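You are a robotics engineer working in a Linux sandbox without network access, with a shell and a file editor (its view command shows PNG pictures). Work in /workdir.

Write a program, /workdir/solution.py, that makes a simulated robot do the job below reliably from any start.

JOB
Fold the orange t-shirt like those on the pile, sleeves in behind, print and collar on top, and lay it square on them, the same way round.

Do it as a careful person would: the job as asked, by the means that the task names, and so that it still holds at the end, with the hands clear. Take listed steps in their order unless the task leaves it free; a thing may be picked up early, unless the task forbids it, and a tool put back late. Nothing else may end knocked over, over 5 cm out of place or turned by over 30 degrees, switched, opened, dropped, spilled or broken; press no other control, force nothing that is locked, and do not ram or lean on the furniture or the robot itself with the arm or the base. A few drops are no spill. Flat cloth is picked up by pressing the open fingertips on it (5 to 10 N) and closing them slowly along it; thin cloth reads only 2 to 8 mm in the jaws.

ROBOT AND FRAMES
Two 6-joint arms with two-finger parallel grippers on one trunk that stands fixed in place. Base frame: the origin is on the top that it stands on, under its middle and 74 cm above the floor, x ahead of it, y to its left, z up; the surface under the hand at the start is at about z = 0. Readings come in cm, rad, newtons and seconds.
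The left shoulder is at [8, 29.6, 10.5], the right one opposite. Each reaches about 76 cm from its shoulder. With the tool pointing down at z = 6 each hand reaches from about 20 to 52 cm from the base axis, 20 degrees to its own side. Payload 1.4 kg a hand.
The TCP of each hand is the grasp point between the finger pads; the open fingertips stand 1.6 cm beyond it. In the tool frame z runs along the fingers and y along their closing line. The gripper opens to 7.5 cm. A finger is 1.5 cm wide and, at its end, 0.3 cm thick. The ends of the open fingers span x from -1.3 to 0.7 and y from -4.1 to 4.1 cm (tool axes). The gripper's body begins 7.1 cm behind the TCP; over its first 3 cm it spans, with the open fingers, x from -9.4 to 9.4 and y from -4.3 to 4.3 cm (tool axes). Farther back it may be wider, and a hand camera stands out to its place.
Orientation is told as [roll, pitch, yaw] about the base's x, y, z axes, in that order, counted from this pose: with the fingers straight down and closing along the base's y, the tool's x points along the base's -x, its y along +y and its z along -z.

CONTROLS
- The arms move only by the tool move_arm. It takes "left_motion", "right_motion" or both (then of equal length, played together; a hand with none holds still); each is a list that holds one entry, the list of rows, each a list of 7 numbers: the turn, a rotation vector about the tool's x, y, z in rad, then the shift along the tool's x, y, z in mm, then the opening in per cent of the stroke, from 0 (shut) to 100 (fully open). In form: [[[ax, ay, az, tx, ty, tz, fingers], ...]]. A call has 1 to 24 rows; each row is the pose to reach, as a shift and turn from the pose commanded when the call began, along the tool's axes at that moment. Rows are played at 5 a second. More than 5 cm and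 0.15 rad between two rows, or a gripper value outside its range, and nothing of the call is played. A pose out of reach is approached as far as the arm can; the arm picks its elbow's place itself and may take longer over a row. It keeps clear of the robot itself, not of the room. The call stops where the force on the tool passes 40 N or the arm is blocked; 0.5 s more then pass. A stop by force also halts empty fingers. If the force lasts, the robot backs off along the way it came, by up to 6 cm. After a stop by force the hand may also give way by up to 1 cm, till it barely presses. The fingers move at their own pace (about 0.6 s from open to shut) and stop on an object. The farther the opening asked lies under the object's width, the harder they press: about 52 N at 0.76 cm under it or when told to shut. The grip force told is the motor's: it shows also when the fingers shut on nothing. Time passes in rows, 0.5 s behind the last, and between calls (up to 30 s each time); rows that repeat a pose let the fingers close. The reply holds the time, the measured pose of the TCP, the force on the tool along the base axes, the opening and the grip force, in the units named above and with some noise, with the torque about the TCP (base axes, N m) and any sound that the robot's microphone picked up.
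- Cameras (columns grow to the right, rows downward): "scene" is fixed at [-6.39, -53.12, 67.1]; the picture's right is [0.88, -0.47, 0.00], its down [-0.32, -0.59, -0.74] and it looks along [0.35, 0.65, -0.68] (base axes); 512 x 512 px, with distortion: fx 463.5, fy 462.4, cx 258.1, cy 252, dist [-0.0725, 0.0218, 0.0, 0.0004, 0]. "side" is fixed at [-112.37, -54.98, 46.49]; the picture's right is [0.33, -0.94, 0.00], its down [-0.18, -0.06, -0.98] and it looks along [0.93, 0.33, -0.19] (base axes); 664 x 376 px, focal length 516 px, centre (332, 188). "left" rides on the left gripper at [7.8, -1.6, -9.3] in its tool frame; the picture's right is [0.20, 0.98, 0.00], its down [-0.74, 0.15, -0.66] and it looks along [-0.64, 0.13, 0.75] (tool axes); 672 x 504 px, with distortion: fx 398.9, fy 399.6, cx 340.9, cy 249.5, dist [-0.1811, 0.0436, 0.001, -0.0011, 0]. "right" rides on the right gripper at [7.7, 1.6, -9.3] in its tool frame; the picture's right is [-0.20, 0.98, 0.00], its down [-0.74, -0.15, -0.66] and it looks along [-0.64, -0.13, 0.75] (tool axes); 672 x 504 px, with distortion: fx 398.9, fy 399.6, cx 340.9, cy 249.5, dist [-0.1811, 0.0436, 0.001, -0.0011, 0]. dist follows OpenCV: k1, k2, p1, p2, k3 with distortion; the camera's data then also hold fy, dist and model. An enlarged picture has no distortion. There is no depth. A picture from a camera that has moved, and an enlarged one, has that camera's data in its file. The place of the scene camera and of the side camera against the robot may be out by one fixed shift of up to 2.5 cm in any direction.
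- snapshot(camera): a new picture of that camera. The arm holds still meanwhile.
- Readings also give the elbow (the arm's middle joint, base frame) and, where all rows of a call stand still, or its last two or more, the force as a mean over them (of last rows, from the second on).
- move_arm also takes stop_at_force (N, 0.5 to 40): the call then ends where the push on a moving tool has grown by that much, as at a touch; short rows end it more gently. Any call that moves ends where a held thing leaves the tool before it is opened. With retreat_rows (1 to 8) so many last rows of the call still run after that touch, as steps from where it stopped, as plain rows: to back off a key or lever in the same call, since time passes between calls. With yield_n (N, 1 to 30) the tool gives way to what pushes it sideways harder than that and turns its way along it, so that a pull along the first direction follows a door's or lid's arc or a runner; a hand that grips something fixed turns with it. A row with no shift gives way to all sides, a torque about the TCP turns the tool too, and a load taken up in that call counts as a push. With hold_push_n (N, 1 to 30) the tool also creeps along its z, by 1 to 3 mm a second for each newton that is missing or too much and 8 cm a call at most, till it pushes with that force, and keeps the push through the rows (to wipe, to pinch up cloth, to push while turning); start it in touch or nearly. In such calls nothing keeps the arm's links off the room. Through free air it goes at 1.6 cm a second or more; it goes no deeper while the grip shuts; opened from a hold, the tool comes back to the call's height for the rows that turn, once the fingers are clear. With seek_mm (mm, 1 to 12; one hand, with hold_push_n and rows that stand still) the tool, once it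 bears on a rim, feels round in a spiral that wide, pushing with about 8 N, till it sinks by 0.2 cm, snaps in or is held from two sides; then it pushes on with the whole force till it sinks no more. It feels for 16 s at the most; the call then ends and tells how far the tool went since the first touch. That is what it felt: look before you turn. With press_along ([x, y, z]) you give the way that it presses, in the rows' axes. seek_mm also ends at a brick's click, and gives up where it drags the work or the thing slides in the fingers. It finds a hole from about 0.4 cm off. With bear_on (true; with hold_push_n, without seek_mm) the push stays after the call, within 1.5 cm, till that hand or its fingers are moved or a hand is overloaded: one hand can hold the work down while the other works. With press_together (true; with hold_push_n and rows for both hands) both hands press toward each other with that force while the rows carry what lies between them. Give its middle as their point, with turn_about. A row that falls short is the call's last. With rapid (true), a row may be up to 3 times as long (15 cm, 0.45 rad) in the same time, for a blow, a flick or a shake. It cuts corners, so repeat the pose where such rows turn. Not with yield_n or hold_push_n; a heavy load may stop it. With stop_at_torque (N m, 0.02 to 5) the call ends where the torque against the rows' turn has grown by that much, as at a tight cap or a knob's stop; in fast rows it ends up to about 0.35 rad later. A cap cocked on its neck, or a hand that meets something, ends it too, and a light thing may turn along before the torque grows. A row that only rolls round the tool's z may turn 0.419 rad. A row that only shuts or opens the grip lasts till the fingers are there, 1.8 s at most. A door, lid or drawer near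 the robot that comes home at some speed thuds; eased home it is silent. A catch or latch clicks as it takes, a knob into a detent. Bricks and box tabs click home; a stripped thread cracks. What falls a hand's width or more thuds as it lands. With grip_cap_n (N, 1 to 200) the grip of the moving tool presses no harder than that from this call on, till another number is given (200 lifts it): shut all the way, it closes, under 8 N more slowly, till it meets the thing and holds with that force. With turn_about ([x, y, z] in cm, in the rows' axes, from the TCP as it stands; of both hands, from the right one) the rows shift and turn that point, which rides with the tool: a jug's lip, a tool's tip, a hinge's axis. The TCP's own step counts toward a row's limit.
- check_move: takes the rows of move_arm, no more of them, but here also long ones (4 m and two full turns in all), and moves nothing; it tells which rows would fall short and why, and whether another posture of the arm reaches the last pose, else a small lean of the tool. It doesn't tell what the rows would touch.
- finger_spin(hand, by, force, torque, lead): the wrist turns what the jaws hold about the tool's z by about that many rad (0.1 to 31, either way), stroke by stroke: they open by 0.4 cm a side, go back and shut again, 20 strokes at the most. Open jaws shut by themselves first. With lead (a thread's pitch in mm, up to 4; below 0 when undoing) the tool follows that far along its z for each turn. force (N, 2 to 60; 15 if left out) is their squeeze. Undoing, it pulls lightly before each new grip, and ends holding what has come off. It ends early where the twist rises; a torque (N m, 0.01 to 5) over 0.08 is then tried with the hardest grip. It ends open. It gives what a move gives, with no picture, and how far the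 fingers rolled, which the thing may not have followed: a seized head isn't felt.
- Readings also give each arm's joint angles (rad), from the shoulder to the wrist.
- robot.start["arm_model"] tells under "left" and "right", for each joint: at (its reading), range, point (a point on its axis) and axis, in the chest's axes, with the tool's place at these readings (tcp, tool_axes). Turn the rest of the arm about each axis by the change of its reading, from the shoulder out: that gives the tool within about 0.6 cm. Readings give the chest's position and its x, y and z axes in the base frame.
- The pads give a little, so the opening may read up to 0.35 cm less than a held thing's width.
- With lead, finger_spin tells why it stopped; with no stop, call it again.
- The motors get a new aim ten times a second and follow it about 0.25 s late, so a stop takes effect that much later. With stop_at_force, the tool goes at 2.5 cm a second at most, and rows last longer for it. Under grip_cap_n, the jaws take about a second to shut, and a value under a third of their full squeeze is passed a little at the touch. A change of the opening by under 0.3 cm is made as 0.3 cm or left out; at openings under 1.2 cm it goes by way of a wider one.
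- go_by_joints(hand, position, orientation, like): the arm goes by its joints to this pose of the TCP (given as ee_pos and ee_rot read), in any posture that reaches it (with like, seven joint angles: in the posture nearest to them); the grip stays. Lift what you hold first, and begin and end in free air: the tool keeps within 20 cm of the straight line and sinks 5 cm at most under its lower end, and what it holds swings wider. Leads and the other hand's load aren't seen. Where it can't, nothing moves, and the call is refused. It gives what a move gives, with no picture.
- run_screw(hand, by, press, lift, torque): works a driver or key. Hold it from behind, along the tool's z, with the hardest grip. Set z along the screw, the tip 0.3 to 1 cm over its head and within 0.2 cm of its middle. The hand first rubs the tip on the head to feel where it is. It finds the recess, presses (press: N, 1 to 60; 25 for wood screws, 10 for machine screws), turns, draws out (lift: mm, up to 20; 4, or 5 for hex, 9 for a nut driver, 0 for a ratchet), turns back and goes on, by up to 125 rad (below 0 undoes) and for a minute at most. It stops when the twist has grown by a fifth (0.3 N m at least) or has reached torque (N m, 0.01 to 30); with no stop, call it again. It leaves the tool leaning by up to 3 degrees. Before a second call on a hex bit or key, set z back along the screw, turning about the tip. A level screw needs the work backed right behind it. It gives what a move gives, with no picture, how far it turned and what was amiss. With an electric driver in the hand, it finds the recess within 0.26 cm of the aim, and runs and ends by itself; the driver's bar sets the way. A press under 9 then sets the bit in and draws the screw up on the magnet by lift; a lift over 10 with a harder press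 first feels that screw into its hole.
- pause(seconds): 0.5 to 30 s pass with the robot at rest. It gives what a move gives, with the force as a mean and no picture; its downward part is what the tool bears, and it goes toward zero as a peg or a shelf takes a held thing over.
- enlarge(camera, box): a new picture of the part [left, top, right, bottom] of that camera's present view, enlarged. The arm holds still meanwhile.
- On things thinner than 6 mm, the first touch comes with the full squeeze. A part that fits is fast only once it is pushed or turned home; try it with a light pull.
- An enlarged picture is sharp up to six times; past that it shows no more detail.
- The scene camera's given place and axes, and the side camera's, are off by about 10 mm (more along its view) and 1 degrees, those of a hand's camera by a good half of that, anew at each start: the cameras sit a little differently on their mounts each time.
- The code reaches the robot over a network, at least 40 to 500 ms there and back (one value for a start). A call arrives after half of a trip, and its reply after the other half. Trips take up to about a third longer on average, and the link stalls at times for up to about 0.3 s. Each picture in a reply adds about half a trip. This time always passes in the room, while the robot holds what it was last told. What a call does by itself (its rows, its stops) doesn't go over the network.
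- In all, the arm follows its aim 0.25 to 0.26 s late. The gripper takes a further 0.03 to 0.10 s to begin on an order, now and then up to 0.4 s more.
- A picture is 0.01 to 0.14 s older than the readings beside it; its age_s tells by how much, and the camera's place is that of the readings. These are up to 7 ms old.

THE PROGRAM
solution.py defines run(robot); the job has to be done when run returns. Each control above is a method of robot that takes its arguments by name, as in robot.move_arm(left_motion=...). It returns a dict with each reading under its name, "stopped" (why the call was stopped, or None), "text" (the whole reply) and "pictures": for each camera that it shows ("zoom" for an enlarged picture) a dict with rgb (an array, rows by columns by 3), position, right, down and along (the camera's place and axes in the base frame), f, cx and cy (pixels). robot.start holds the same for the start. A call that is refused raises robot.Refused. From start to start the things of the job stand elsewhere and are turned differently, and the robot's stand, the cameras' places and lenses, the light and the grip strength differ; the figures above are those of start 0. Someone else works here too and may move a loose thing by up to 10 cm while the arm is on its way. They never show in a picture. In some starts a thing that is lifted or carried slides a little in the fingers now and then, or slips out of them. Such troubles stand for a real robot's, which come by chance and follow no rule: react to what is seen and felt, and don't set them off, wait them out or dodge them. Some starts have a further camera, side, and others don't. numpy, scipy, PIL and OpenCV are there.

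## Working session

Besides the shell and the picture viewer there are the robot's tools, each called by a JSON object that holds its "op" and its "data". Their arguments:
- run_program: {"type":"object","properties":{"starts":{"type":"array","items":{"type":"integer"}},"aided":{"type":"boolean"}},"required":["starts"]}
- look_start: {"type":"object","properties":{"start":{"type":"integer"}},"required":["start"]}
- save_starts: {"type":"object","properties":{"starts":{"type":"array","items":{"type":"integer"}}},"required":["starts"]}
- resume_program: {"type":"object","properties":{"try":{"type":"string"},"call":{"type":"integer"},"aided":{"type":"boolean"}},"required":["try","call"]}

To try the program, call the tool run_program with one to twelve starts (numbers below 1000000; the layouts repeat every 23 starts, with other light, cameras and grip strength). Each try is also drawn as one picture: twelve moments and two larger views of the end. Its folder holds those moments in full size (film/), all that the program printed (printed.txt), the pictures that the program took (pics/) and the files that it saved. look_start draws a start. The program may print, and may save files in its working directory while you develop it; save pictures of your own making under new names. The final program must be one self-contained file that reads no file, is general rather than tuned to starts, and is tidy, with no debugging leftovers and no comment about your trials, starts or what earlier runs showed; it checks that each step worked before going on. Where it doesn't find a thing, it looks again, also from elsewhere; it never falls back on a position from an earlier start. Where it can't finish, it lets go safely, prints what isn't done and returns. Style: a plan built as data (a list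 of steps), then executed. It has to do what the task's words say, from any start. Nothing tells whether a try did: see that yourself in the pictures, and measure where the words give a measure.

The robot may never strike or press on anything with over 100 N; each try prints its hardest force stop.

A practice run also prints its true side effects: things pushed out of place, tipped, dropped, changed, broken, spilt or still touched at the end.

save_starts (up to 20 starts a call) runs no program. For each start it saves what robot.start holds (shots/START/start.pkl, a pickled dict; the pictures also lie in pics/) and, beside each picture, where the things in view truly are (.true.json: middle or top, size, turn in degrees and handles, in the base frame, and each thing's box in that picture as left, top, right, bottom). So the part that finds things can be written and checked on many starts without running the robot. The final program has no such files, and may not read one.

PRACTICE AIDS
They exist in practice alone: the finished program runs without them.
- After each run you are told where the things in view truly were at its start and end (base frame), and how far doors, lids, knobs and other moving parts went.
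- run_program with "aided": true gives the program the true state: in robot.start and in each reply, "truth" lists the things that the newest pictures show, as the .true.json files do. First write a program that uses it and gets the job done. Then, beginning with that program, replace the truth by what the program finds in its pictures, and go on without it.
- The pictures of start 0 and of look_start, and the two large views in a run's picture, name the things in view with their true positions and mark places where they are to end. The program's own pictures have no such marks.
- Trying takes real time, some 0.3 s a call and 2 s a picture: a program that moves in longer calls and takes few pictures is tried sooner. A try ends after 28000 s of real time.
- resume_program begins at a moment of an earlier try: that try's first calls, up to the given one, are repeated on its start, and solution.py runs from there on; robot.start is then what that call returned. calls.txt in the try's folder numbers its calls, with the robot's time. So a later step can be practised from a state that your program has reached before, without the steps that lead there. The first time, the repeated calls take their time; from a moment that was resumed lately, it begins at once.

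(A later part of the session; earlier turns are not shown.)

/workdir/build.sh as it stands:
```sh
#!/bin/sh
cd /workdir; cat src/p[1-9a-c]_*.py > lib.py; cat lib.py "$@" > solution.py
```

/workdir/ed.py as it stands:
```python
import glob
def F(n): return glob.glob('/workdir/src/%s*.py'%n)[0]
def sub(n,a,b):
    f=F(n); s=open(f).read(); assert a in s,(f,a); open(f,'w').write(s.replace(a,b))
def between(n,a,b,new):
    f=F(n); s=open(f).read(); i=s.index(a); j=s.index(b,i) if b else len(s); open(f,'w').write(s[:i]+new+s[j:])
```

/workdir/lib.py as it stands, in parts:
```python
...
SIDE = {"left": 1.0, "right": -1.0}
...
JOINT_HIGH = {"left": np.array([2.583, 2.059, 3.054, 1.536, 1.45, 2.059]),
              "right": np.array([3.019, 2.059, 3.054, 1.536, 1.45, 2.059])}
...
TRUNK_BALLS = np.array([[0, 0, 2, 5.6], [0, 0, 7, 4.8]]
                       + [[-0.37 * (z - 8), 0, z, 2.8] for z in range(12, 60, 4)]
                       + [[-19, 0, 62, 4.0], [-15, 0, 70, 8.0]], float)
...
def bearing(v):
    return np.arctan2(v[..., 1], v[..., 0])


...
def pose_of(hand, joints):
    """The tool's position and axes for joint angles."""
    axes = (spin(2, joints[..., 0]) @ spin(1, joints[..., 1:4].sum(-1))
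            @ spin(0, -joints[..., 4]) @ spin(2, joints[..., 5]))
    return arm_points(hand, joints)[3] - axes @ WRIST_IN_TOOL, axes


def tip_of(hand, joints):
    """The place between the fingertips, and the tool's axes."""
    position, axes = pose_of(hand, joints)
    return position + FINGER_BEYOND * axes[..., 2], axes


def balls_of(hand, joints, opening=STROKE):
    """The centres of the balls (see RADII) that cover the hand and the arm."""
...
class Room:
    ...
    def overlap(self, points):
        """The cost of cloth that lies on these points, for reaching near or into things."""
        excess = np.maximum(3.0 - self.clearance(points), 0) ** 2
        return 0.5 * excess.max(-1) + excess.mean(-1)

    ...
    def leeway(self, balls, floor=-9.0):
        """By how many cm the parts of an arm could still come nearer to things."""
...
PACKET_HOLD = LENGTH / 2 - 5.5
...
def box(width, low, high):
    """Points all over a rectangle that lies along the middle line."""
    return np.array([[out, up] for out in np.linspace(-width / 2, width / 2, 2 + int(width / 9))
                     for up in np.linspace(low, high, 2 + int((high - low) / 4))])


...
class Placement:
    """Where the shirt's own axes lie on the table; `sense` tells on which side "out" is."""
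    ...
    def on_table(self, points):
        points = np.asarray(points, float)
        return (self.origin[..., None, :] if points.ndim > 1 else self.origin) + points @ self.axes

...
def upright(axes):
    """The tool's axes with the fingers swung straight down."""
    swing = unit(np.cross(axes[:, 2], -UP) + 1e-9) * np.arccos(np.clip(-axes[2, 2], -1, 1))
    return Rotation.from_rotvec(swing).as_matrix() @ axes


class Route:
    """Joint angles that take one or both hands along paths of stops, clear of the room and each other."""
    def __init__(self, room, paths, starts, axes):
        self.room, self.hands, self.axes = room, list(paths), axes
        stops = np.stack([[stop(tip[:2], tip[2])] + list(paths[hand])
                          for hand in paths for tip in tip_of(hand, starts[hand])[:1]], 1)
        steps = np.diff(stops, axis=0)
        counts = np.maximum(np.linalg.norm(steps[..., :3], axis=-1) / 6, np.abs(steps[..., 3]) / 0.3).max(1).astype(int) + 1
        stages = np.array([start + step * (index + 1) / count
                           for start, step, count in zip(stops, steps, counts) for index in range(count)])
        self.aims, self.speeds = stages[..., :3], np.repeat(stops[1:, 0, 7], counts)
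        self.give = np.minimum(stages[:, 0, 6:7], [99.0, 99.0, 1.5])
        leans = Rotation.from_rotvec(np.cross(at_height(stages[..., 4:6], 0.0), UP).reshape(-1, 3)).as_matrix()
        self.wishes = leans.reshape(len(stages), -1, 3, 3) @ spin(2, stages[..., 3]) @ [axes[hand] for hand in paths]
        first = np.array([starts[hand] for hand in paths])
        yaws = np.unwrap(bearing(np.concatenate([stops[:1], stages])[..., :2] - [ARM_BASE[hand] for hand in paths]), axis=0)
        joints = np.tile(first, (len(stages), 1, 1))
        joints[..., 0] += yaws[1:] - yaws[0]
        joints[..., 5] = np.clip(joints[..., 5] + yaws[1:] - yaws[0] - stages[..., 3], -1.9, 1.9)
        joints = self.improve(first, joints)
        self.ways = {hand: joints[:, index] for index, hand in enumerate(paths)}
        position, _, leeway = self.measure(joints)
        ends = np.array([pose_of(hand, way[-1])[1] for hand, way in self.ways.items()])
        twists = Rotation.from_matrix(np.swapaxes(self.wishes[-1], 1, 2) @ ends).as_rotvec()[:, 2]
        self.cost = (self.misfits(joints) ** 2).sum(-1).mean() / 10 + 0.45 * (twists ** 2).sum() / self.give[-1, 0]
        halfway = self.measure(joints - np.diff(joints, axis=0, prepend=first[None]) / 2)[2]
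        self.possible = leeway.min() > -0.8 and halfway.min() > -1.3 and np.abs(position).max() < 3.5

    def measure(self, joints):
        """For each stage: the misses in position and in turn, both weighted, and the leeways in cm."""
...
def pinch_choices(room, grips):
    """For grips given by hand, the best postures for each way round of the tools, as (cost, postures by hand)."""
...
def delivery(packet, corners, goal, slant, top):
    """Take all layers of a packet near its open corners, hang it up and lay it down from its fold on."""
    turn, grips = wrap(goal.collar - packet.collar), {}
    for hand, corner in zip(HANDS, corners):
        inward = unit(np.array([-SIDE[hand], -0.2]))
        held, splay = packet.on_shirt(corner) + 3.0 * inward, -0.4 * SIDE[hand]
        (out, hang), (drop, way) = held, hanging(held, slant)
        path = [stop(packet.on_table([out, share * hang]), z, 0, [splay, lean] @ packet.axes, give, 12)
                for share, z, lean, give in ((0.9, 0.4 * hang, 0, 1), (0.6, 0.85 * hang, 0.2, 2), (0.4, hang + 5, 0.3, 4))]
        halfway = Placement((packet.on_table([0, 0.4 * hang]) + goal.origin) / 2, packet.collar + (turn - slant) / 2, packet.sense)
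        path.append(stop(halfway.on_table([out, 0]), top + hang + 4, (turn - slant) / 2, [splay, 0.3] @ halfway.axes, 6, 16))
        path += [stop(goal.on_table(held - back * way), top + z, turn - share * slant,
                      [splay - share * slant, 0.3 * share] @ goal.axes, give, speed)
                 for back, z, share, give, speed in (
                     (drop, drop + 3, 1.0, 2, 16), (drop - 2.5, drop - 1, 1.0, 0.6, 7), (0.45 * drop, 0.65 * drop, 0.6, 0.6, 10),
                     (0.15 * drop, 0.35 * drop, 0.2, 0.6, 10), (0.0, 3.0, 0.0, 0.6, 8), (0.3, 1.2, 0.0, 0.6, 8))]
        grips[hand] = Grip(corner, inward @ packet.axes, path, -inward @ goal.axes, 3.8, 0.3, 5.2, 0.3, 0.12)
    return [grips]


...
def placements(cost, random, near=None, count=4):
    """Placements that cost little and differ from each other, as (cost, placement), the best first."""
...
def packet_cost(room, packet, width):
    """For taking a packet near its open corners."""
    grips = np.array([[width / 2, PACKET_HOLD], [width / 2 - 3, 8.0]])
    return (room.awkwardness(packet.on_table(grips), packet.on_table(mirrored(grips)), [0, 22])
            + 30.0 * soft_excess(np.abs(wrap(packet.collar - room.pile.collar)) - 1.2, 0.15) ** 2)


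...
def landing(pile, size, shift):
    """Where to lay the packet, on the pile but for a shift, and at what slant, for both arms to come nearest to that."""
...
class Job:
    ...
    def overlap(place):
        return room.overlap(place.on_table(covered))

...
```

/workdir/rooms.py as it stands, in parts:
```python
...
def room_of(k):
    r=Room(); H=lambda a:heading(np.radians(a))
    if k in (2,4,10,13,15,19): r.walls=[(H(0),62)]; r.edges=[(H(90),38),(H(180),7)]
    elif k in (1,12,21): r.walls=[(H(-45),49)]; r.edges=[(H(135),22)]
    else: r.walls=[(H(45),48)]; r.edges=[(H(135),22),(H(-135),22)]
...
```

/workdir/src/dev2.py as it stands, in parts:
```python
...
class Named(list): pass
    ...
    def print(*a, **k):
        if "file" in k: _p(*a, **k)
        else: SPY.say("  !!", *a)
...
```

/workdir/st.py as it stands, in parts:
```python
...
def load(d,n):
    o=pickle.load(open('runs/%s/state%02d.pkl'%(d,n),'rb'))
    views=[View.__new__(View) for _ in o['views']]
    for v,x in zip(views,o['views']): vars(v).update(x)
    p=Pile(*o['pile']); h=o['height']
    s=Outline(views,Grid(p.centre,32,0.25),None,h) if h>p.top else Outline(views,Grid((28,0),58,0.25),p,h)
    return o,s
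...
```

```bash
cd /workdir && cat > u26.py <<'E'
from maps import *
import lib,sys,time,st
np.set_printoptions(precision=1, suppress=True, linewidth=200)
k=int(sys.argv[1]); room=room_of(k); rng=np.random.default_rng(0); pile=room.pile
print('pile',pile.centre,np.degrees(pile.collar),pile.size,pile.top,'walls',[(round(np.degrees(bearing(n))),o) for n,o in room.walls+room.edges])
size=np.array([float(sys.argv[2]),22.8])
goal,slant=landing(pile,size,np.zeros(2)); print('slant',slant,goal.origin)
cov=box(size[0],0,size[1])
for c,P in placements(lambda p:packet_cost(room,p,size[0])+room.overlap(p.on_table(cov))+99*(p.sense>0),rng,count=3):
    H=P.on_table([[s*size[0]/2,PACKET_HOLD] for s in (1,-1)])
    o=delivery(P,H,goal,slant,pile.top)
    print('P',P.origin,'%.0f'%np.degrees(P.collar),'%.1f'%c)
    for cost,post in sorted(pinch_choices(room,o[0]),key=lambda c:c[0]):
        r=Route(room,{h:g.path for h,g in o[0].items()},{h:w[3]+(w[1]-w[2])/2 for h,w in post.items()},{h:upright(pose_of(h,w[3])[1]) for h,w in post.items()})
        J=np.stack([r.ways[h] for h in r.hands],1); pos,_,lee=r.measure(J)
        first=np.array([post[h][3]+(post[h][1]-post[h][2])/2 for h in r.hands])
        half=r.measure(J-np.diff(J,axis=0,prepend=first[None])/2)[2]
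        print('  %.1f'%cost,r.possible,'rc %.1f'%r.cost,'pos %.1f'%np.abs(pos).max(),np.unravel_index(np.abs(pos).argmax(),pos.shape)[0],'lee %.1f'%lee.min(),[int(i) for i in np.unravel_index(lee.argmin(),lee.shape)],lee.shape,'half %.1f'%half.min())
E
export OMP_NUM_THREADS=1; ./build.sh >/dev/null; python u26.py 1 20.3; python u26.py 1 22.5; sed -n 1,174p src/p1_body.py | sed -n 95,174p
```

```text
pile [-22. -21.] -45.0 [20.5 22. ] 4.1 walls [(-45, 49), (135, 22)]
slant 0.0 [-30.1 -12.9]
P [21.3 12.9] -30 0.0
  0.4 False rc 0.8 pos 3.1 12 lee -0.5 [23, 38] (24, 250) half -8.0
  6.8 False rc 2.5 pos 3.3 10 lee -0.4 [23, 38] (24, 250) half -7.1
P [19.8 10.7] -38 0.0
  0.3 False rc 0.8 pos 3.0 11 lee -0.4 [21, 38] (22, 250) half -7.4
  6.1 False rc 2.3 pos 3.4 9 lee -0.5 [21, 38] (22, 250) half -9.2
P [23.9 14.5] -24 0.0
  0.5 False rc 1.2 pos 3.3 12 lee -0.4 [23, 38] (24, 250) half -8.2
  7.4 False rc 2.4 pos 3.0 10 lee -0.4 [23, 38] (24, 250) half -8.0
pile [-22. -21.] -45.0 [20.5 22. ] 4.1 walls [(-45, 49), (135, 22)]
slant 0.0 [-30.1 -12.9]
P [21.8 11.8] -29 0.0
  0.4 False rc 0.8 pos 3.1 12 lee -0.2 [23, 38] (24, 250) half -8.2
  6.7 False rc 2.6 pos 5.0 13 lee -0.2 [13, 37] (24, 250) half -7.1
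P [19.9  9.4] -36 0.0
  0.3 False rc 0.7 pos 3.0 11 lee -0.2 [21, 38] (22, 250) half -7.7
  6.1 False rc 2.2 pos 2.4 12 lee -0.1 [21, 38] (22, 250) half -6.6
P [22.2 14.8] -23 0.0
  0.5 False rc 1.0 pos 3.4 12 lee -0.2 [23, 38] (24, 250) half -8.0
  7.2 False rc 2.1 pos 3.1 10 lee -0.1 [23, 38] (24, 250) half -7.0
def angle_between(first, second):
    return np.arccos(np.clip(((first * second).sum((-1, -2)) - 1) / 2, -1, 1))


def joints_for(hand, position, axes):
    """The joint angles for a tool pose, and how far they stay from their limits."""
    wrist = np.asarray(position, float) + axes @ WRIST_IN_TOOL
    out = wrist[..., :2] - ARM_BASE[hand]
    yaw = bearing(out)
    local = spin(2, -yaw) @ axes
    pitch = np.arctan2(local[..., 0, 2], local[..., 2, 2]) % (2 * np.pi)
    swing = np.arcsin(np.clip(local[..., 1, 2], -1, 1))
    across = local[..., 0, :] * np.cos(pitch)[..., None] - local[..., 2, :] * np.sin(pitch)[..., None]
    roll = np.arctan2(-across[..., 1], across[..., 0])
    ahead = np.linalg.norm(out, axis=-1) - SHOULDER_OUT - WRIST_LINK * np.sin(pitch)
    above = wrist[..., 2] - SHOULDER_UP - WRIST_LINK * np.cos(pitch)
    stretch = (ahead ** 2 + above ** 2 - UPPER_ARM ** 2 - FOREARM ** 2) / (2 * UPPER_ARM * FOREARM)
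    bend = np.arccos(np.clip(stretch, -1, 1))
    shoulder = np.arctan2(ahead, above) - np.arctan2(FOREARM * np.sin(bend),
                                                     UPPER_ARM + FOREARM * np.cos(bend))
    elbow = bend + FOREARM_BEND
    joints = np.stack([yaw, shoulder, elbow, pitch - shoulder - elbow, swing, roll], -1)
    slack = np.minimum(joints - JOINT_LOW[hand], JOINT_HIGH[hand] - joints).min(-1)
    return joints, np.minimum(slack, 0.96 - stretch)


def arm_points(hand, joints):
    """The shoulder, the elbow and both wrist joints."""
    outward = at_height(heading(joints[..., 0]), 0.0)

    def along(pitch):
        return outward * np.sin(pitch)[..., None] + UP * np.cos(pitch)[..., None]

    pitches = np.cumsum(joints[..., 1:4], -1)
    shoulder = at_height(ARM_BASE[hand], SHOULDER_UP) + SHOULDER_OUT * outward
    elbow = shoulder + UPPER_ARM * along(pitches[..., 0])
    knuckle = elbow + FOREARM * along(pitches[..., 1] - FOREARM_BEND)
    return shoulder, elbow, knuckle, knuckle + WRIST_LINK * along(pitches[..., 2])


def pose_of(hand, joints):
    """The tool's position and axes for joint angles."""
    axes = (spin(2, joints[..., 0]) @ spin(1, joints[..., 1:4].sum(-1))
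            @ spin(0, -joints[..., 4]) @ spin(2, joints[..., 5]))
    return arm_points(hand, joints)[3] - axes @ WRIST_IN_TOOL, axes


def tip_of(hand, joints):
    """The place between the fingertips, and the tool's axes."""
    position, axes = pose_of(hand, joints)
    return position + FINGER_BEYOND * axes[..., 2], axes


def balls_of(hand, joints, opening=STROKE):
    """The centres of the balls (see RADII) that cover the hand and the arm."""
    position, axes = pose_of(hand, joints)
    local = HAND_BALLS[:, :3] + np.multiply.outer(opening, np.outer(HAND_BALLS[:, 4], [0, 1, 0]))
    balls = [position[..., None, :] + local @ np.swapaxes(axes, -1, -2)]
    roots, yaw = arm_points(hand, joints), spin(2, joints[..., 0])
    for link, local in zip((2, 1, 0), LINK_BALLS):
        axes = yaw @ spin(1, joints[..., 1:link + 2].sum(-1))
        balls.append(roots[link][..., None, :] + local[:, :3] @ np.swapaxes(axes, -1, -2))
    return np.concatenate(balls + [0 * position[..., None, :] + at_height(ARM_BASE[hand], 3.0)], -2)


def gaps(balls, radii, others, other_radii):
    """How far each ball is from the nearest of some others."""
    square = ((balls ** 2).sum(-1)[..., :, None] + (others ** 2).sum(-1)[..., None, :]
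              - 2 * balls @ np.swapaxes(others, -1, -2))
    return (np.sqrt(np.abs(square)) - other_radii).min(-1) - radii


def gap(balls, radii, others, other_radii):
    return gaps(balls, radii, others, other_radii).min(-1)


def push_offset(hand, joints, force):
    """How far the soft joints have to be commanded past their place to push with a force (N)."""
    steps = pose_of(hand, joints + 1e-4 * np.eye(6))[0] - pose_of(hand, joints)[0]
    return steps @ force / 1e-4 / 100 / JOINT_STIFFNESS
```

```bash
cd /workdir && sed -n 1,62p src/p1_body.py; ls runs | tail -12; ls shots/1 shots/1/pics
```

```text
"""Unfold a crumpled t-shirt, fold it like those on the pile and lay it on them."""
import collections
import contextlib
import copy
import itertools

import cv2
import numpy as np
from scipy import linalg, ndimage, optimize
from scipy.spatial.transform import Rotation

# ---------------------------------------------------------------- the robot's body
# Lengths are in cm, angles in rad. Joints: yaw, shoulder, elbow, wrist pitch, wrist yaw, roll.

HANDS = ("left", "right")
OTHER = {"left": "right", "right": "left"}
SIDE = {"left": 1.0, "right": -1.0}
ARM_BASE = {hand: np.array([6.0, 30.0 * SIDE[hand]]) for hand in HANDS}
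SHOULDER_OUT, SHOULDER_UP = 2.0, 10.5
UPPER_ARM, FOREARM, WRIST_LINK, FOREARM_BEND = 26.4, 25.22, 7.39, 0.2398
WRIST_IN_TOOL = np.array([-4.4, 0.0, -16.63])
JOINT_LOW = {"left": np.array([-3.019, -1.536, 0.5, -1.536, -1.45, -2.059]),
             "right": np.array([-2.583, -1.536, 0.5, -1.536, -1.45, -2.059])}
JOINT_HIGH = {"left": np.array([2.583, 2.059, 3.054, 1.536, 1.45, 2.059]),
              "right": np.array([3.019, 2.059, 3.054, 1.536, 1.45, 2.059])}
JOINT_STIFFNESS = np.array([80.0, 80.0, 80.0, 10.0, 10.0, 10.0])
JOINT_FRICTION = np.array([0.006, 0.008, 0.015, 0.014, 0.019, 0.022])
JOINT_DROOP = np.array([0.0, 0.006, -0.002, -0.003, 0.0, 0.0])
STROKE, FINGER_BEYOND = 7.5, 1.6
TOOL_DOWN = np.diag([-1.0, 1.0, -1.0])
UP = np.array([0.0, 0.0, 1.0])

# Balls that cover the hand: centre in the tool's axes, radius, share of the opening added to y.
HAND_BALLS = np.array([
    [-0.3, 0.3, 0.6, 1.0, 0.5], [-0.3, -0.3, 0.6, 1.0, -0.5],
    [-1.5, 1.0, -2.5, 1.8, 0.5], [-1.5, -1.0, -2.5, 1.8, -0.5],
    [-3.2, 1.3, -6.0, 2.6, 0.5], [-3.2, -1.3, -6.0, 2.6, -0.5],
    [-4.4, 0.0, -9.5, 4.8, 0.0], [-4.4, 0.0, -13.0, 3.5, 0.0], [-4.4, 0.0, -16.6, 3.8, 0.0],
    [-8.0, 1.4, -7.0, 2.1, 0.5], [-8.0, -1.4, -7.0, 2.1, -0.5],
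    [8.8, 0.0, -10.6, 3.4, 0.0], [3.0, 0.0, -11.3, 2.0, 0.0]])
WRIST_BALL = 8
# Balls that cover the wrist link, the forearm and the upper arm: centre in the link's axes, radius.
LINK_BALLS = [np.array([[-6.3, 0.0, 7.1, 4.1]]),
              np.array([[0.0, 0.0, 25.2, 5.1], [-1.5, 0.0, 19.6, 4.0], [-3.0, 0.0, 13.0, 4.1],
                        [-4.0, 3.5, 3.9, 5.1], [-4.0, -3.5, 3.9, 5.1]]),
              np.array([[0.5, 0.0, 25.7, 5.8], [0.0, 0.0, 18.5, 4.7], [0.0, 0.0, 9.0, 4.4], [0.0, 0.0, 0.0, 5.6]])]
RADII = np.concatenate([balls[:, 3] for balls in [HAND_BALLS] + LINK_BALLS] + [[6.0]])
TRUNK_BALLS = np.array([[0, 0, 2, 5.6], [0, 0, 7, 4.8]]
                       + [[-0.37 * (z - 8), 0, z, 2.8] for z in range(12, 60, 4)]
                       + [[-19, 0, 62, 4.0], [-15, 0, 70, 8.0]], float)
STAND_BALLS = np.concatenate([TRUNK_BALLS, [[6, y, 1, 4.2] for y in (-39, -21, 21, 39)]])


def unit(v):
    return v / np.linalg.norm(v, axis=-1, keepdims=True)


def heading(angle):
    return np.stack([np.cos(angle), np.sin(angle)], -1)


def bearing(v):
038_start103
038_start106
038_start108
038_start113
038_start301
038_start92
038_start93
038_start95
038_start97
038_start98
039_start106
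040_start101
shots/1:
pics
start.pkl

shots/1/pics:
000_left.json
000_left.png
000_left.true.json
000_right.json
000_right.png
000_right.true.json
000_scene.json
000_scene.png
000_scene.true.json
000_side.json
000_side.png
000_side.true.json
```

View /workdir/shots/1/pics/000_side.png

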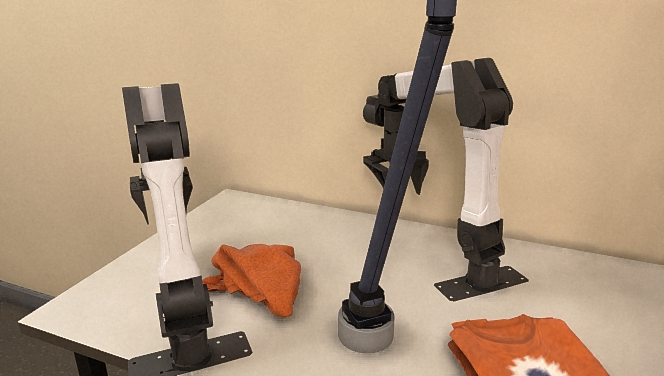

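```bash
cd /workdir; cat rooms.py; for k in 1 12 21; do python -c "
import json;d=json.load(open('shots/$k/pics/000_scene.true.json'));print([{a:b for a,b in t.items() if a in ('name','centre','yaw','size')} for t in (d if isinstance(d,list) else d['things'])])"; done
```

```text
import numpy as np
from lib import *
PILES={0:(40,-43,-52),3:(42,-31.5,-37),5:(44,-28.5,-63),6:(51,-37,-17),7:(48,-40,-53),8:(41,-44,-51),9:(50,-45,-28),11:(47,-26,-59),14:(41,-37,-64),16:(42,-42,-31),17:(52,-37,-30),18:(41,-40,-18),20:(49,-43,-65),22:(39,-35,-43),
2:(23,-52,-107),4:(27,-49,-86),10:(29,-28,-109),13:(29,-25,-63),15:(29,-42,-102),19:(26,-37,-84),1:(-22,-21,-135),12:(-18,-21,-115),21:(-25,-21,-155)}
def room_of(k):
    r=Room(); H=lambda a:heading(np.radians(a))
    if k in (2,4,10,13,15,19): r.walls=[(H(0),62)]; r.edges=[(H(90),38),(H(180),7)]
    elif k in (1,12,21): r.walls=[(H(-45),49)]; r.edges=[(H(135),22)]
    else: r.walls=[(H(45),48)]; r.edges=[(H(135),22),(H(-135),22)]
    x,y,a=PILES[k]; r.pile=Pile(np.array([x,y],float),np.radians(a+90),np.array([20.5,22.]),4.1); return r
[{'name': 'orange t-shirt', 'centre': [23.8, 13.0, 2.6]}]
[{'name': 'orange t-shirt', 'centre': [22.9, 15.1, 2.6]}]
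[{'name': 'orange t-shirt', 'centre': [21.0, 18.4, 2.6]}]
```

```bash
cd /workdir && cat > u27.py <<'E'
from maps import *
import sys
np.set_printoptions(precision=1, suppress=True, linewidth=200)
room=room_of(1); h='left'
for y,z in ((-10,22),(-10,26),(-14,16),(-17,10),(-20,5.3),(-14,22),(-18,22),(-22,26)):
  out=[]
  for maxlean in (0.7,0.9,1.1,1.3):
    best=None
    for roll in (-1.5,-0.5,0.5,1.5):
        j0=np.array([-1.55,0.5,1.2,1.3,0.0,roll])
        cons=[{'type':'eq','fun':lambda j:tip_of(h,j)[0][1:]-[y,z]},{'type':'ineq','fun':lambda j:np.r_[room.leeway(balls_of(h,j,1.0)),10*(maxlean-np.arccos(-pose_of(h,j)[1][2,2]))]}]
        lo=JOINT_LOW[h]+.07; lo[0]=-2.0
        r=optimize.minimize(lambda j:tip_of(h,j)[0][0]/30,j0,method='SLSQP',bounds=list(zip(lo,JOINT_HIGH[h]-.07)),constraints=cons)
        if r.success and (best is None or r.fun<best.fun): best=r
    out.append('%.1f %s'%(best.fun*30,np.round(best.x[[0,4,5]],2)) if best else None)
  print(y,z,*out)
E
export OMP_NUM_THREADS=1; time python u27.py
```

```text
-10 22 -19.3 [-1.8 -0.7 -1.6] -20.3 [-1.8 -0.9 -1.7] -20.6 [-1.8 -1.1 -1.6] -20.6 [-1.8 -1.1 -1.6]
-10 26 -19.3 [-1.8 -0.6 -1.6] -21.6 [-1.8 -0.9 -1.6] -21.7 [-1.8 -1.1 -1.6] -21.7 [-1.8 -1.1 -1.6]
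-14 16 -17.9 [-1.8 -0.7 -1.8] -18.7 [-1.8 -0.8 -1.6] -18.9 [-1.7 -1.1 -1.7] -19.0 [-1.7 -1.1 -1.4]
-17 10 -15.7 [-1.7 -0.7 -1.8] -16.4 [-1.7 -0.7 -1.3] -16.4 [-1.7 -0.7 -1.3] -16.4 [-1.7 -1.2  1.3]
-20 5.3 -9.5 [-1.7 -0.3 -1.7] -6.4 [-1.6 -0.5 -1.8] -6.4 [-1.6 -0.5 -1.8] -6.4 [-1.6 -0.5 -1.8]
-14 22 -19.4 [-1.8 -0.6 -1.9] -20.6 [-1.8 -0.8 -1.8] -21.0 [-1.8 -1.  -1.6] -21.0 [-1.8 -1.  -1.6]
-18 22 -18.7 [-1.8 -0.5 -2. ] -20.3 [-1.8 -0.7 -2. ] -20.9 [-1.8 -0.9 -1.6] -20.9 [-1.8 -0.9 -1.6]
-22 26 -16.9 [-1.8 -0.3 -2. ] -20.0 [-1.8 -0.5 -2. ] -21.4 [-1.8 -0.9 -2. ] -21.4 [-1.8 -0.8 -1.6]
real	0m9.472s
user	0m9.093s
sys	0m0.138s
```

```bash
cd /workdir && cp -r src src_v8 && python - <<'E'
from ed import *
sub('p7','''        joints[..., 0] += yaws[1:] - yaws[0]
        joints[..., 5] = np.clip(joints[..., 5] + yaws[1:] - yaws[0] - stages[..., 3], -1.9, 1.9)
''','''        joints[..., 0] += yaws[1:] - yaws[0]
        before_mast = (stages[..., 1] * [SIDE[hand] for hand in paths] < 0) & (np.abs(first[:, 0]) < MAST_YAW)
        joints[before_mast, 0] = np.clip(joints[before_mast, 0], 0.25 - MAST_YAW, MAST_YAW - 0.25)
        joints[..., 5] = np.clip(joints[..., 5] + joints[..., 0] - first[:, 0] - stages[..., 3], -1.9, 1.9)
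''')
sub('p1','''STAND_BALLS = np.concatenate([TRUNK_BALLS, [[6, y, 1, 4.2] for y in (-39, -21, 21, 39)]])
''','''STAND_BALLS = np.concatenate([TRUNK_BALLS, [[6, y, 1, 4.2] for y in (-39, -21, 21, 39)]])
MAST_YAW, PASSAGE = 1.77, np.array([12.0, 13.0])
''')
sub('p8','''        halfway = Placement((packet.on_table([0, 0.4 * hang]) + goal.origin) / 2, packet.collar + (turn - slant) / 2, packet.sense)
''','''        middle = (packet.on_table([0, 0.4 * hang]) + goal.origin) / 2 if goal.origin[0] > -9 else PASSAGE * [1, np.sign(goal.origin[1])]
        halfway = Placement(middle, packet.collar + (turn - slant) / 2, packet.sense)
''')
E
cat >> u26.py <<'E'
        if len(sys.argv)>3:
            for i in range(len(J)):
                T=[tip_of(h,J[i,n]) for n,h in enumerate(r.hands)]
                print(i,*[f"{T[n][0]} m{T[n][0]-r.aims[i,n]} z{T[n][1][:2,2]} j{J[i,n][[0,4,5]]}" for n in (0,1)],'%.1f %d %.1f'%(lee[i].min(),lee[i].argmin(),half[i].min()))
            sys.exit()
E
export OMP_NUM_THREADS=1; ./build.sh >/dev/null; python u26.py 1 20.3 v
```

```text
pile [-22. -21.] -45.0 [20.5 22. ] 4.1 walls [(-45, 49), (135, 22)]
slant 0.0 [-30.1 -12.9]
P [21.3 12.9] -30 0.0
  0.4 False rc 2.3 pos 4.3 8 lee -1.3 [18, 38] (25, 250) half -6.6
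0 [38.5 11.4  7. ] m[-0.  0.  0.] z[-0.1 -0.2] j[-0.4 -0.3  0.3] [31.3 -1.1  7. ] m[-0.  0.  0.] z[0.2 0.1] j[ 1.  -0.1 -1.6] 3.4 92 3.4
1 [36.2 12.7 10.9] m[0. 0. 0.] z[-0.1 -0.3] j[-0.4 -0.3  0.3] [29.1  0.2 10.9] m[0. 0. 0.] z[0.3 0.2] j[ 1.1 -0.1 -1.6] 3.4 92 3.4
2 [34.  13.9 14.8] m[ 0.1 -0.1  0. ] z[-0.  -0.3] j[-0.4 -0.3  0.3] [26.8  1.4 14.8] m[ 0.1 -0.1  0. ] z[0.3 0.2] j[ 1.2 -0.2 -1.5] 2.5 98 3.4
3 [32.6 14.3 18.6] m[ 0.1 -0.5 -0. ] z[ 0.1 -0.3] j[-0.4 -0.3  0.3] [25.2  1.9 18.6] m[-0.  -0.5 -0. ] z[0.4 0.3] j[ 1.3 -0.3 -1.5] 2.0 98 2.3
4 [31.  13.6 22.3] m[ 0.1 -2.1 -0.1] z[ 0.2 -0.3] j[-0.5 -0.2  0.1] [23.4  1.4 22.3] m[-0.4 -1.8 -0.1] z[0.5 0.3] j[ 1.4 -0.4 -1.4] 1.8 98 1.9
5 [28.6 10.  23. ] m[ 0.6 -1.1 -0. ] z[ 0.2 -0.3] j[-0.6 -0.2 -0.1] [20.7 -2.1 23. ] m[ 0.2 -0.9 -0. ] z[0.5 0.2] j[ 1.5 -0.5 -1.3] 1.9 98 1.8
6 [28.1  6.5 23.6] m[ 2.9 -0.  -0. ] z[ 0.3 -0.3] j[-0.8  0.  -0.4] [19.  -4.7 23.6] m[ 1.7  0.9 -0.1] z[0.5 0.2] j[ 1.6 -0.6 -1.2] 1.6 199 1.8
7 [32.8 -1.2 23.6] m[10.6 -3.1 -0.7] z[ 0.5 -0.1] j[-0.9  0.4 -1.3] [18.5  0.3 24.1] m[ 4.4 10.2 -0.1] z[0.7 0.1] j[ 1.7 -0.8 -1.4] 0.4 228 -0.4
8 [24.7 -8.6 24.5] m[ 5.4 -5.9 -0.4] z[ 0.7 -0.2] j[-1.3  0.6 -1.4] [19.1  3.7 19.4] m[ 8.3 18.  -5.5] z[0.6 0. ] j[ 1.6 -0.6 -1.9] 0.3 217 -3.7
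9 [23.1 -8.9 24.3] m[ 6.8 -1.6 -1.2] z[ 0.6 -0.2] j[-1.3  0.6 -1.4] [16.8  3.1 19.1] m[ 9.2 21.8 -6.4] z[0.5 0. ] j[ 1.6 -0.6 -1.8] 0.1 217 0.2
10 [14.7 -4.5 25.3] m[ 3.5  2.8 -0.1] z[ 0.3 -0.4] j[-1.4  0.3 -0.8] [ 0.9 -8.3 25.1] m[-1.4 10.3 -0.3] z[-0.1  0.5] j[ 2.  -0.1 -0.8] 1.2 199 -6.6
11 [ 7.  -4.9 25.2] m[ 1.   2.5 -0.1] z[ 0.  -0.4] j[-1.4 -0.  -0.7] [ -4.3 -13.7  25.1] m[-1.3  4.8 -0.2] z[-0.3  0.4] j[ 2.3 -0.1 -0.4] 1.4 199 1.3
12 [ 2.  -5.7 25. ] m[ 1.1  1.8 -0.1] z[-0.2 -0.4] j[-1.5 -0.2 -0.6] [ -8.4 -15.6  25. ] m[ 0.   2.8 -0.2] z[-0.3  0.4] j[ 2.5 -0.2 -0.2] 1.6 199 1.5
13 [-2.1 -6.3 25. ] m[ 2.1  1.3 -0. ] z[-0.4 -0.3] j[-1.5 -0.5 -0.6] [-12.4 -16.3  24.9] m[ 1.4  2.  -0.1] z[-0.3  0.4] j[ 2.7 -0.2 -0. ] 1.3 33 1.6
14 [-5.7 -7.3 25.2] m[3.8 0.4 0.3] z[-0.7 -0.2] j[-1.5 -0.8 -0.6] [-16.4 -16.8  24.9] m[2.7 1.5 0. ] z[-0.3  0.4] j[ 2.8 -0.3  0.1] 0.7 33 0.8
15 [-11.6  -9.6  24.6] m[ 3.  -1.9 -0.1] z[-0.9 -0. ] j[-1.6 -1.2 -1.2] [-22.7 -18.8  24.6] m[ 1.8 -0.6 -0.2] z[-0.4  0.4] j[ 2.9 -0.3  0.2] 0.6 33 -0.8
16 [-18.8  -8.8  24.5] m[ 1.  -1.  -0.2] z[-0.9  0.1] j[-1.7 -1.1 -1.5] [-29.2 -18.7  24.4] m[ 0.6 -0.6 -0.2] z[-0.5  0.3] j[ 2.9 -0.2  0.2] 0.8 33 -0.2
17 [-20.6  -9.2  24.6] m[ 4.4 -1.3  0.1] z[-0.9  0.1] j[-1.8 -1.1 -1.6] [-32.  -18.1  24.5] m[ 3.2 -0.  -0. ] z[-0.5  0.4] j[ 2.9 -0.2  0.3] 0.2 38 0.8
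18 [-21.7 -10.1  20.9] m[ 1.5 -0.5  0.4] z[-0.8  0.1] j[-1.8 -1.  -1.4] [-32.4 -19.8  20.7] m[ 1.  -0.   0.2] z[-0.5  0.3] j[ 2.9 -0.2  0.3] -1.3 38 -0.6
19 [-19.9 -12.3  18.4] m[ 0.8 -0.1  0.4] z[-0.8 -0. ] j[-1.8 -0.8 -1.4] [-30.3 -22.2  18.1] m[0.5 0.1 0.2] z[-0.5  0.2] j[ 2.9 -0.1  0.4] -0.5 38 -0.9
20 [-17.8 -14.6  15.5] m[0.4 0.  0.1] z[-0.7 -0.2] j[-1.7 -0.8 -1.3] [-28.1 -24.7  15.5] m[0.3 0.1 0.1] z[-0.4  0.1] j[2.9 0.  0.5] 0.2 38 -0.2
21 [-16.1 -16.4  12.9] m[0.3 0.1 0.1] z[-0.7 -0.2] j[-1.7 -0.7 -1.3] [-26.3 -26.5  12.9] m[0.2 0.1 0.1] z[-0.4  0. ] j[2.9 0.1 0.6] 0.5 38 0.3
22 [-14.3 -18.2  10.3] m[0.2 0.1 0.1] z[-0.6 -0.3] j[-1.7 -0.6 -1.4] [-24.5 -28.4  10.3] m[0.2 0.1 0.1] z[-0.3 -0.1] j[2.9 0.1 0.7] 0.3 37 0.4
23 [-12.5 -19.7   7.4] m[0.1 0.4 0.3] z[-0.5 -0.3] j[-1.7 -0.4 -1.6] [-22.7 -30.    7.3] m[0.2 0.3 0.2] z[-0.2 -0.1] j[2.9 0.2 0.8] -0.1 37 0.1
24 [-12.6 -19.6   5.9] m[0.3 0.4 0.6] z[-0.4 -0.3] j[-1.7 -0.4 -1.5] [-22.7 -29.8   5.7] m[0.3 0.3 0.4] z[-0.2 -0.1] j[2.9 0.2 0.8] -0.4 37 -0.3
```

```bash
cd /workdir && sed -i 's/np.array(\[12.0, 13.0\])/np.array([-3.0, 14.0])/' src/p1_body.py; export OMP_NUM_THREADS=1; ./build.sh >/dev/null; python u26.py 1 20.3 v | cut -c1-170 | sed -n '3,4p;9,24p'; python u26.py 12 20.3;  python u26.py 21 20.3 v | tail -9
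```

```text
P [21.3 12.9] -30 0.0
  0.4 False rc 1.5 pos 2.5 17 lee -1.3 [17, 38] (24, 250) half -0.9
4 [30.5 13.9 22.3] m[-0.4 -1.8 -0.1] z[ 0.2 -0.4] j[-0.4 -0.3  0.2] [23.   1.6 22.3] m[-0.7 -1.6 -0.1] z[0.4 0.3] j[ 1.4 -0.4 -1.4] 2.0 98 2.1
5 [26.7 11.1 22.8] m[-0.  -1.2 -0. ] z[ 0.2 -0.4] j[-0.6 -0.2  0. ] [19.1 -1.1 22.8] m[-0.2 -1.1 -0. ] z[0.4 0.3] j[ 1.5 -0.4 -1.3] 2.0 98 2.0
6 [22.8  8.  23.3] m[ 0.3 -0.9  0. ] z[ 0.1 -0.4] j[-0.8 -0.2 -0.2] [15.1 -4.2 23.3] m[ 0.2 -0.8 -0. ] z[0.4 0.3] j[ 1.7 -0.4 -1.2] 2.1 98 2.1
7 [19.3  5.4 23.7] m[ 1. -0.  0.] z[ 0.2 -0.4] j[-0.9 -0.1 -0.5] [11.2 -6.5 23.7] m[ 0.8  0.1 -0.1] z[0.3 0.4] j[ 1.8 -0.4 -1.1] 1.8 199 2.1
8 [15.9  2.8 24.2] m[ 1.8  0.8 -0. ] z[ 0.2 -0.4] j[-1.1 -0.  -0.7] [ 7.  -8.4 24.1] m[ 1.   1.5 -0.1] z[0.2 0.5] j[ 2.  -0.3 -0.9] 1.6 199 1.7
9 [11.3  0.2 24.6] m[ 1.4  1.6 -0. ] z[ 0.  -0.4] j[-1.2 -0.1 -0.7] [  1.7 -10.5  24.5] m[ 0.2  2.7 -0.2] z[-0.   0.5] j[ 2.2 -0.3 -0.7] 1.6 199 1.6
10 [ 6.9 -2.4 25. ] m[ 1.3  2.4 -0.1] z[-0.1 -0.4] j[-1.4 -0.2 -0.6] [ -3.1 -12.8  24.9] m[-0.2  3.7 -0.2] z[-0.2  0.5] j[ 2.4 -0.2 -0.4] 1.6 199 1.6
11 [ 2.9 -4.8 25.4] m[ 1.5  3.5 -0.1] z[-0.2 -0.4] j[-1.4 -0.3 -0.6] [ -7.5 -14.8  25.3] m[-0.1  4.9 -0.2] z[-0.3  0.5] j[ 2.5 -0.2 -0.2] 1.6 199 1.6
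12 [-1.4 -6.  25.2] m[ 2.5  2.2 -0.1] z[-0.4 -0.4] j[-1.5 -0.5 -0.6] [-11.6 -16.   25.1] m[ 1.3  3.3 -0.2] z[-0.3  0.4] j[ 2.7 -0.3 -0. ] 1.5 33 1.6
13 [-4.8 -7.3 25.4] m[4.3 0.9 0.3] z[-0.7 -0.3] j[-1.5 -0.8 -0.7] [-15.6 -16.8  25.1] m[2.9 2.2 0. ] z[-0.3  0.4] j[ 2.8 -0.3  0.1] 0.8 33 0.9
14 [-10.6 -10.   24.8] m[ 3.9 -2.  -0.1] z[-0.9 -0.1] j[-1.5 -1.1 -1.1] [-21.8 -19.   24.7] m[ 2.3 -0.3 -0.2] z[-0.4  0.4] j[ 2.9 -0.3  0.2] 0.7 33 -0.6
15 [-18.5  -9.1  24.3] m[ 1.2 -1.1 -0.4] z[-0.9  0.1] j[-1.7 -1.1 -1.5] [-28.9 -19.   24.4] m[ 0.7 -0.6 -0.3] z[-0.5  0.3] j[ 2.9 -0.2  0.2] 0.8 33 -0.2
16 [-20.6  -9.2  24.6] m[ 4.4 -1.3  0.1] z[-0.9  0.1] j[-1.8 -1.1 -1.6] [-31.9 -18.1  24.4] m[ 3.2 -0.  -0.1] z[-0.5  0.4] j[ 2.9 -0.2  0.2] 0.2 38 0.8
17 [-21.7 -10.1  20.9] m[ 1.5 -0.5  0.4] z[-0.8  0.1] j[-1.8 -1.  -1.4] [-32.4 -19.8  20.7] m[ 1.  -0.   0.2] z[-0.5  0.3] j[ 2.9 -0.2  0.3] -1.3 38 -0.6
18 [-19.9 -12.3  18.1] m[ 0.8 -0.2  0.2] z[-0.8 -0. ] j[-1.8 -0.9 -1.4] [-30.4 -22.3  18. ] m[0.5 0.  0.1] z[-0.5  0.2] j[ 2.9 -0.1  0.4] -0.6 38 -0.9
19 [-17.8 -14.6  15.5] m[0.4 0.  0.1] z[-0.7 -0.1] j[-1.7 -0.8 -1.3] [-28.1 -24.7  15.5] m[0.3 0.1 0.1] z[-0.4  0.1] j[2.9 0.  0.5] 0.2 38 -0.2
pile [-18. -21.] -25.0 [20.5 22. ] 4.1 walls [(-45, 49), (135, 22)]
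slant 0.0 [-28.3 -16.2]
P [23.3 13.8] -26 0.0
  0.5 False rc 1.3 pos 3.0 9 lee -1.2 [17, 38] (24, 250) half -0.6
  5.1 False rc 2.7 pos 4.4 10 lee -1.2 [10, 138] (24, 250) half -7.4
P [21.2 11.8] -32 0.0
  0.4 False rc 1.3 pos 3.7 8 lee -1.2 [17, 38] (24, 250) half -4.1
  4.6 False rc 2.1 pos 4.6 10 lee -1.1 [17, 38] (24, 250) half -2.9
P [19.   9.7] -40 0.0
  0.3 False rc 0.9 pos 2.3 15 lee -1.1 [16, 38] (23, 250) half -0.6
  4.1 False rc 2.8 pos 4.5 8 lee -1.2 [9, 138] (23, 250) half -7.6
14 [-10.4  -6.4  25.7] m[7.7 1.6 1. ] z[-0.9 -0.1] j[-1.6 -1.  -0.3] [-23.6 -12.2  25.1] m[7.2 2.5 0.4] z[-0.2  0.6] j[ 2.8 -0.5  0.3] 0.1 33 0.3
15 [-13.3  -5.6  27.1] m[10.   2.   2.6] z[-0.9 -0. ] j[-1.6 -1.2 -0.3] [-26.7 -10.9  25.9] m[9.6 2.8 1.4] z[-0.2  0.6] j[ 2.8 -0.6  0.3] -0.9 33 -0.4
16 [-19.7 -10.2  21.2] m[ 2.5 -0.3  0.7] z[-1.  0.] j[-1.8 -1.3  0.5] [-33.2 -15.7  20.7] m[2.1 0.3 0.2] z[-0.2  0.5] j[ 2.9 -0.5  0.4] -1.1 36 -5.9
17 [-20.6 -14.3  18.2] m[ 0.1 -1.3  0.3] z[-0.9 -0.2] j[-1.8 -1.1 -0.5] [-33.8 -19.9  18.2] m[-0.  -0.7  0.2] z[-0.5  0.3] j[ 2.9 -0.2  0.5] -1.5 33 -1.9
18 [-18.9 -16.8  15.4] m[ 0.3 -0.5 -0.1] z[-0.9 -0.2] j[-1.7 -1.1 -0.5] [-32.1 -22.6  15.4] m[ 0.2 -0.2  0. ] z[-0.6  0.2] j[ 2.9 -0.1  0.6] -0.3 38 -1.0
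19 [-17.7 -18.7  12.9] m[ 0.4 -0.   0.1] z[-0.8 -0.3] j[-1.7 -0.9 -0.7] [-30.8 -24.7  12.9] m[0.4 0.  0.1] z[-0.6  0.1] j[2.9 0.  0.7] -0.1 38 -0.2
20 [-16.5 -20.8  10.5] m[0.5 0.2 0.3] z[-0.7 -0.4] j[-1.7 -0.7 -0.7] [-29.6 -26.9  10.4] m[0.5 0.2 0.2] z[-0.5  0. ] j[2.9 0.1 0.7] -0.4 38 -0.3
21 [-15.3 -22.8   7.9] m[0.6 0.6 0.8] z[-0.6 -0.5] j[-1.7 -0.6 -0.6] [-28.4 -29.    7.6] m[0.6 0.5 0.5] z[-0.5 -0.1] j[2.9 0.2 0.8] -1.2 38 -0.8
22 [-15.1 -22.6   6.4] m[0.9 0.6 1.1] z[-0.6 -0.5] j[-1.7 -0.5 -0.6] [-28.3 -28.7   6. ] m[0.9 0.5 0.7] z[-0.4 -0.1] j[2.9 0.1 0.9] -1.6 38 -1.4
```

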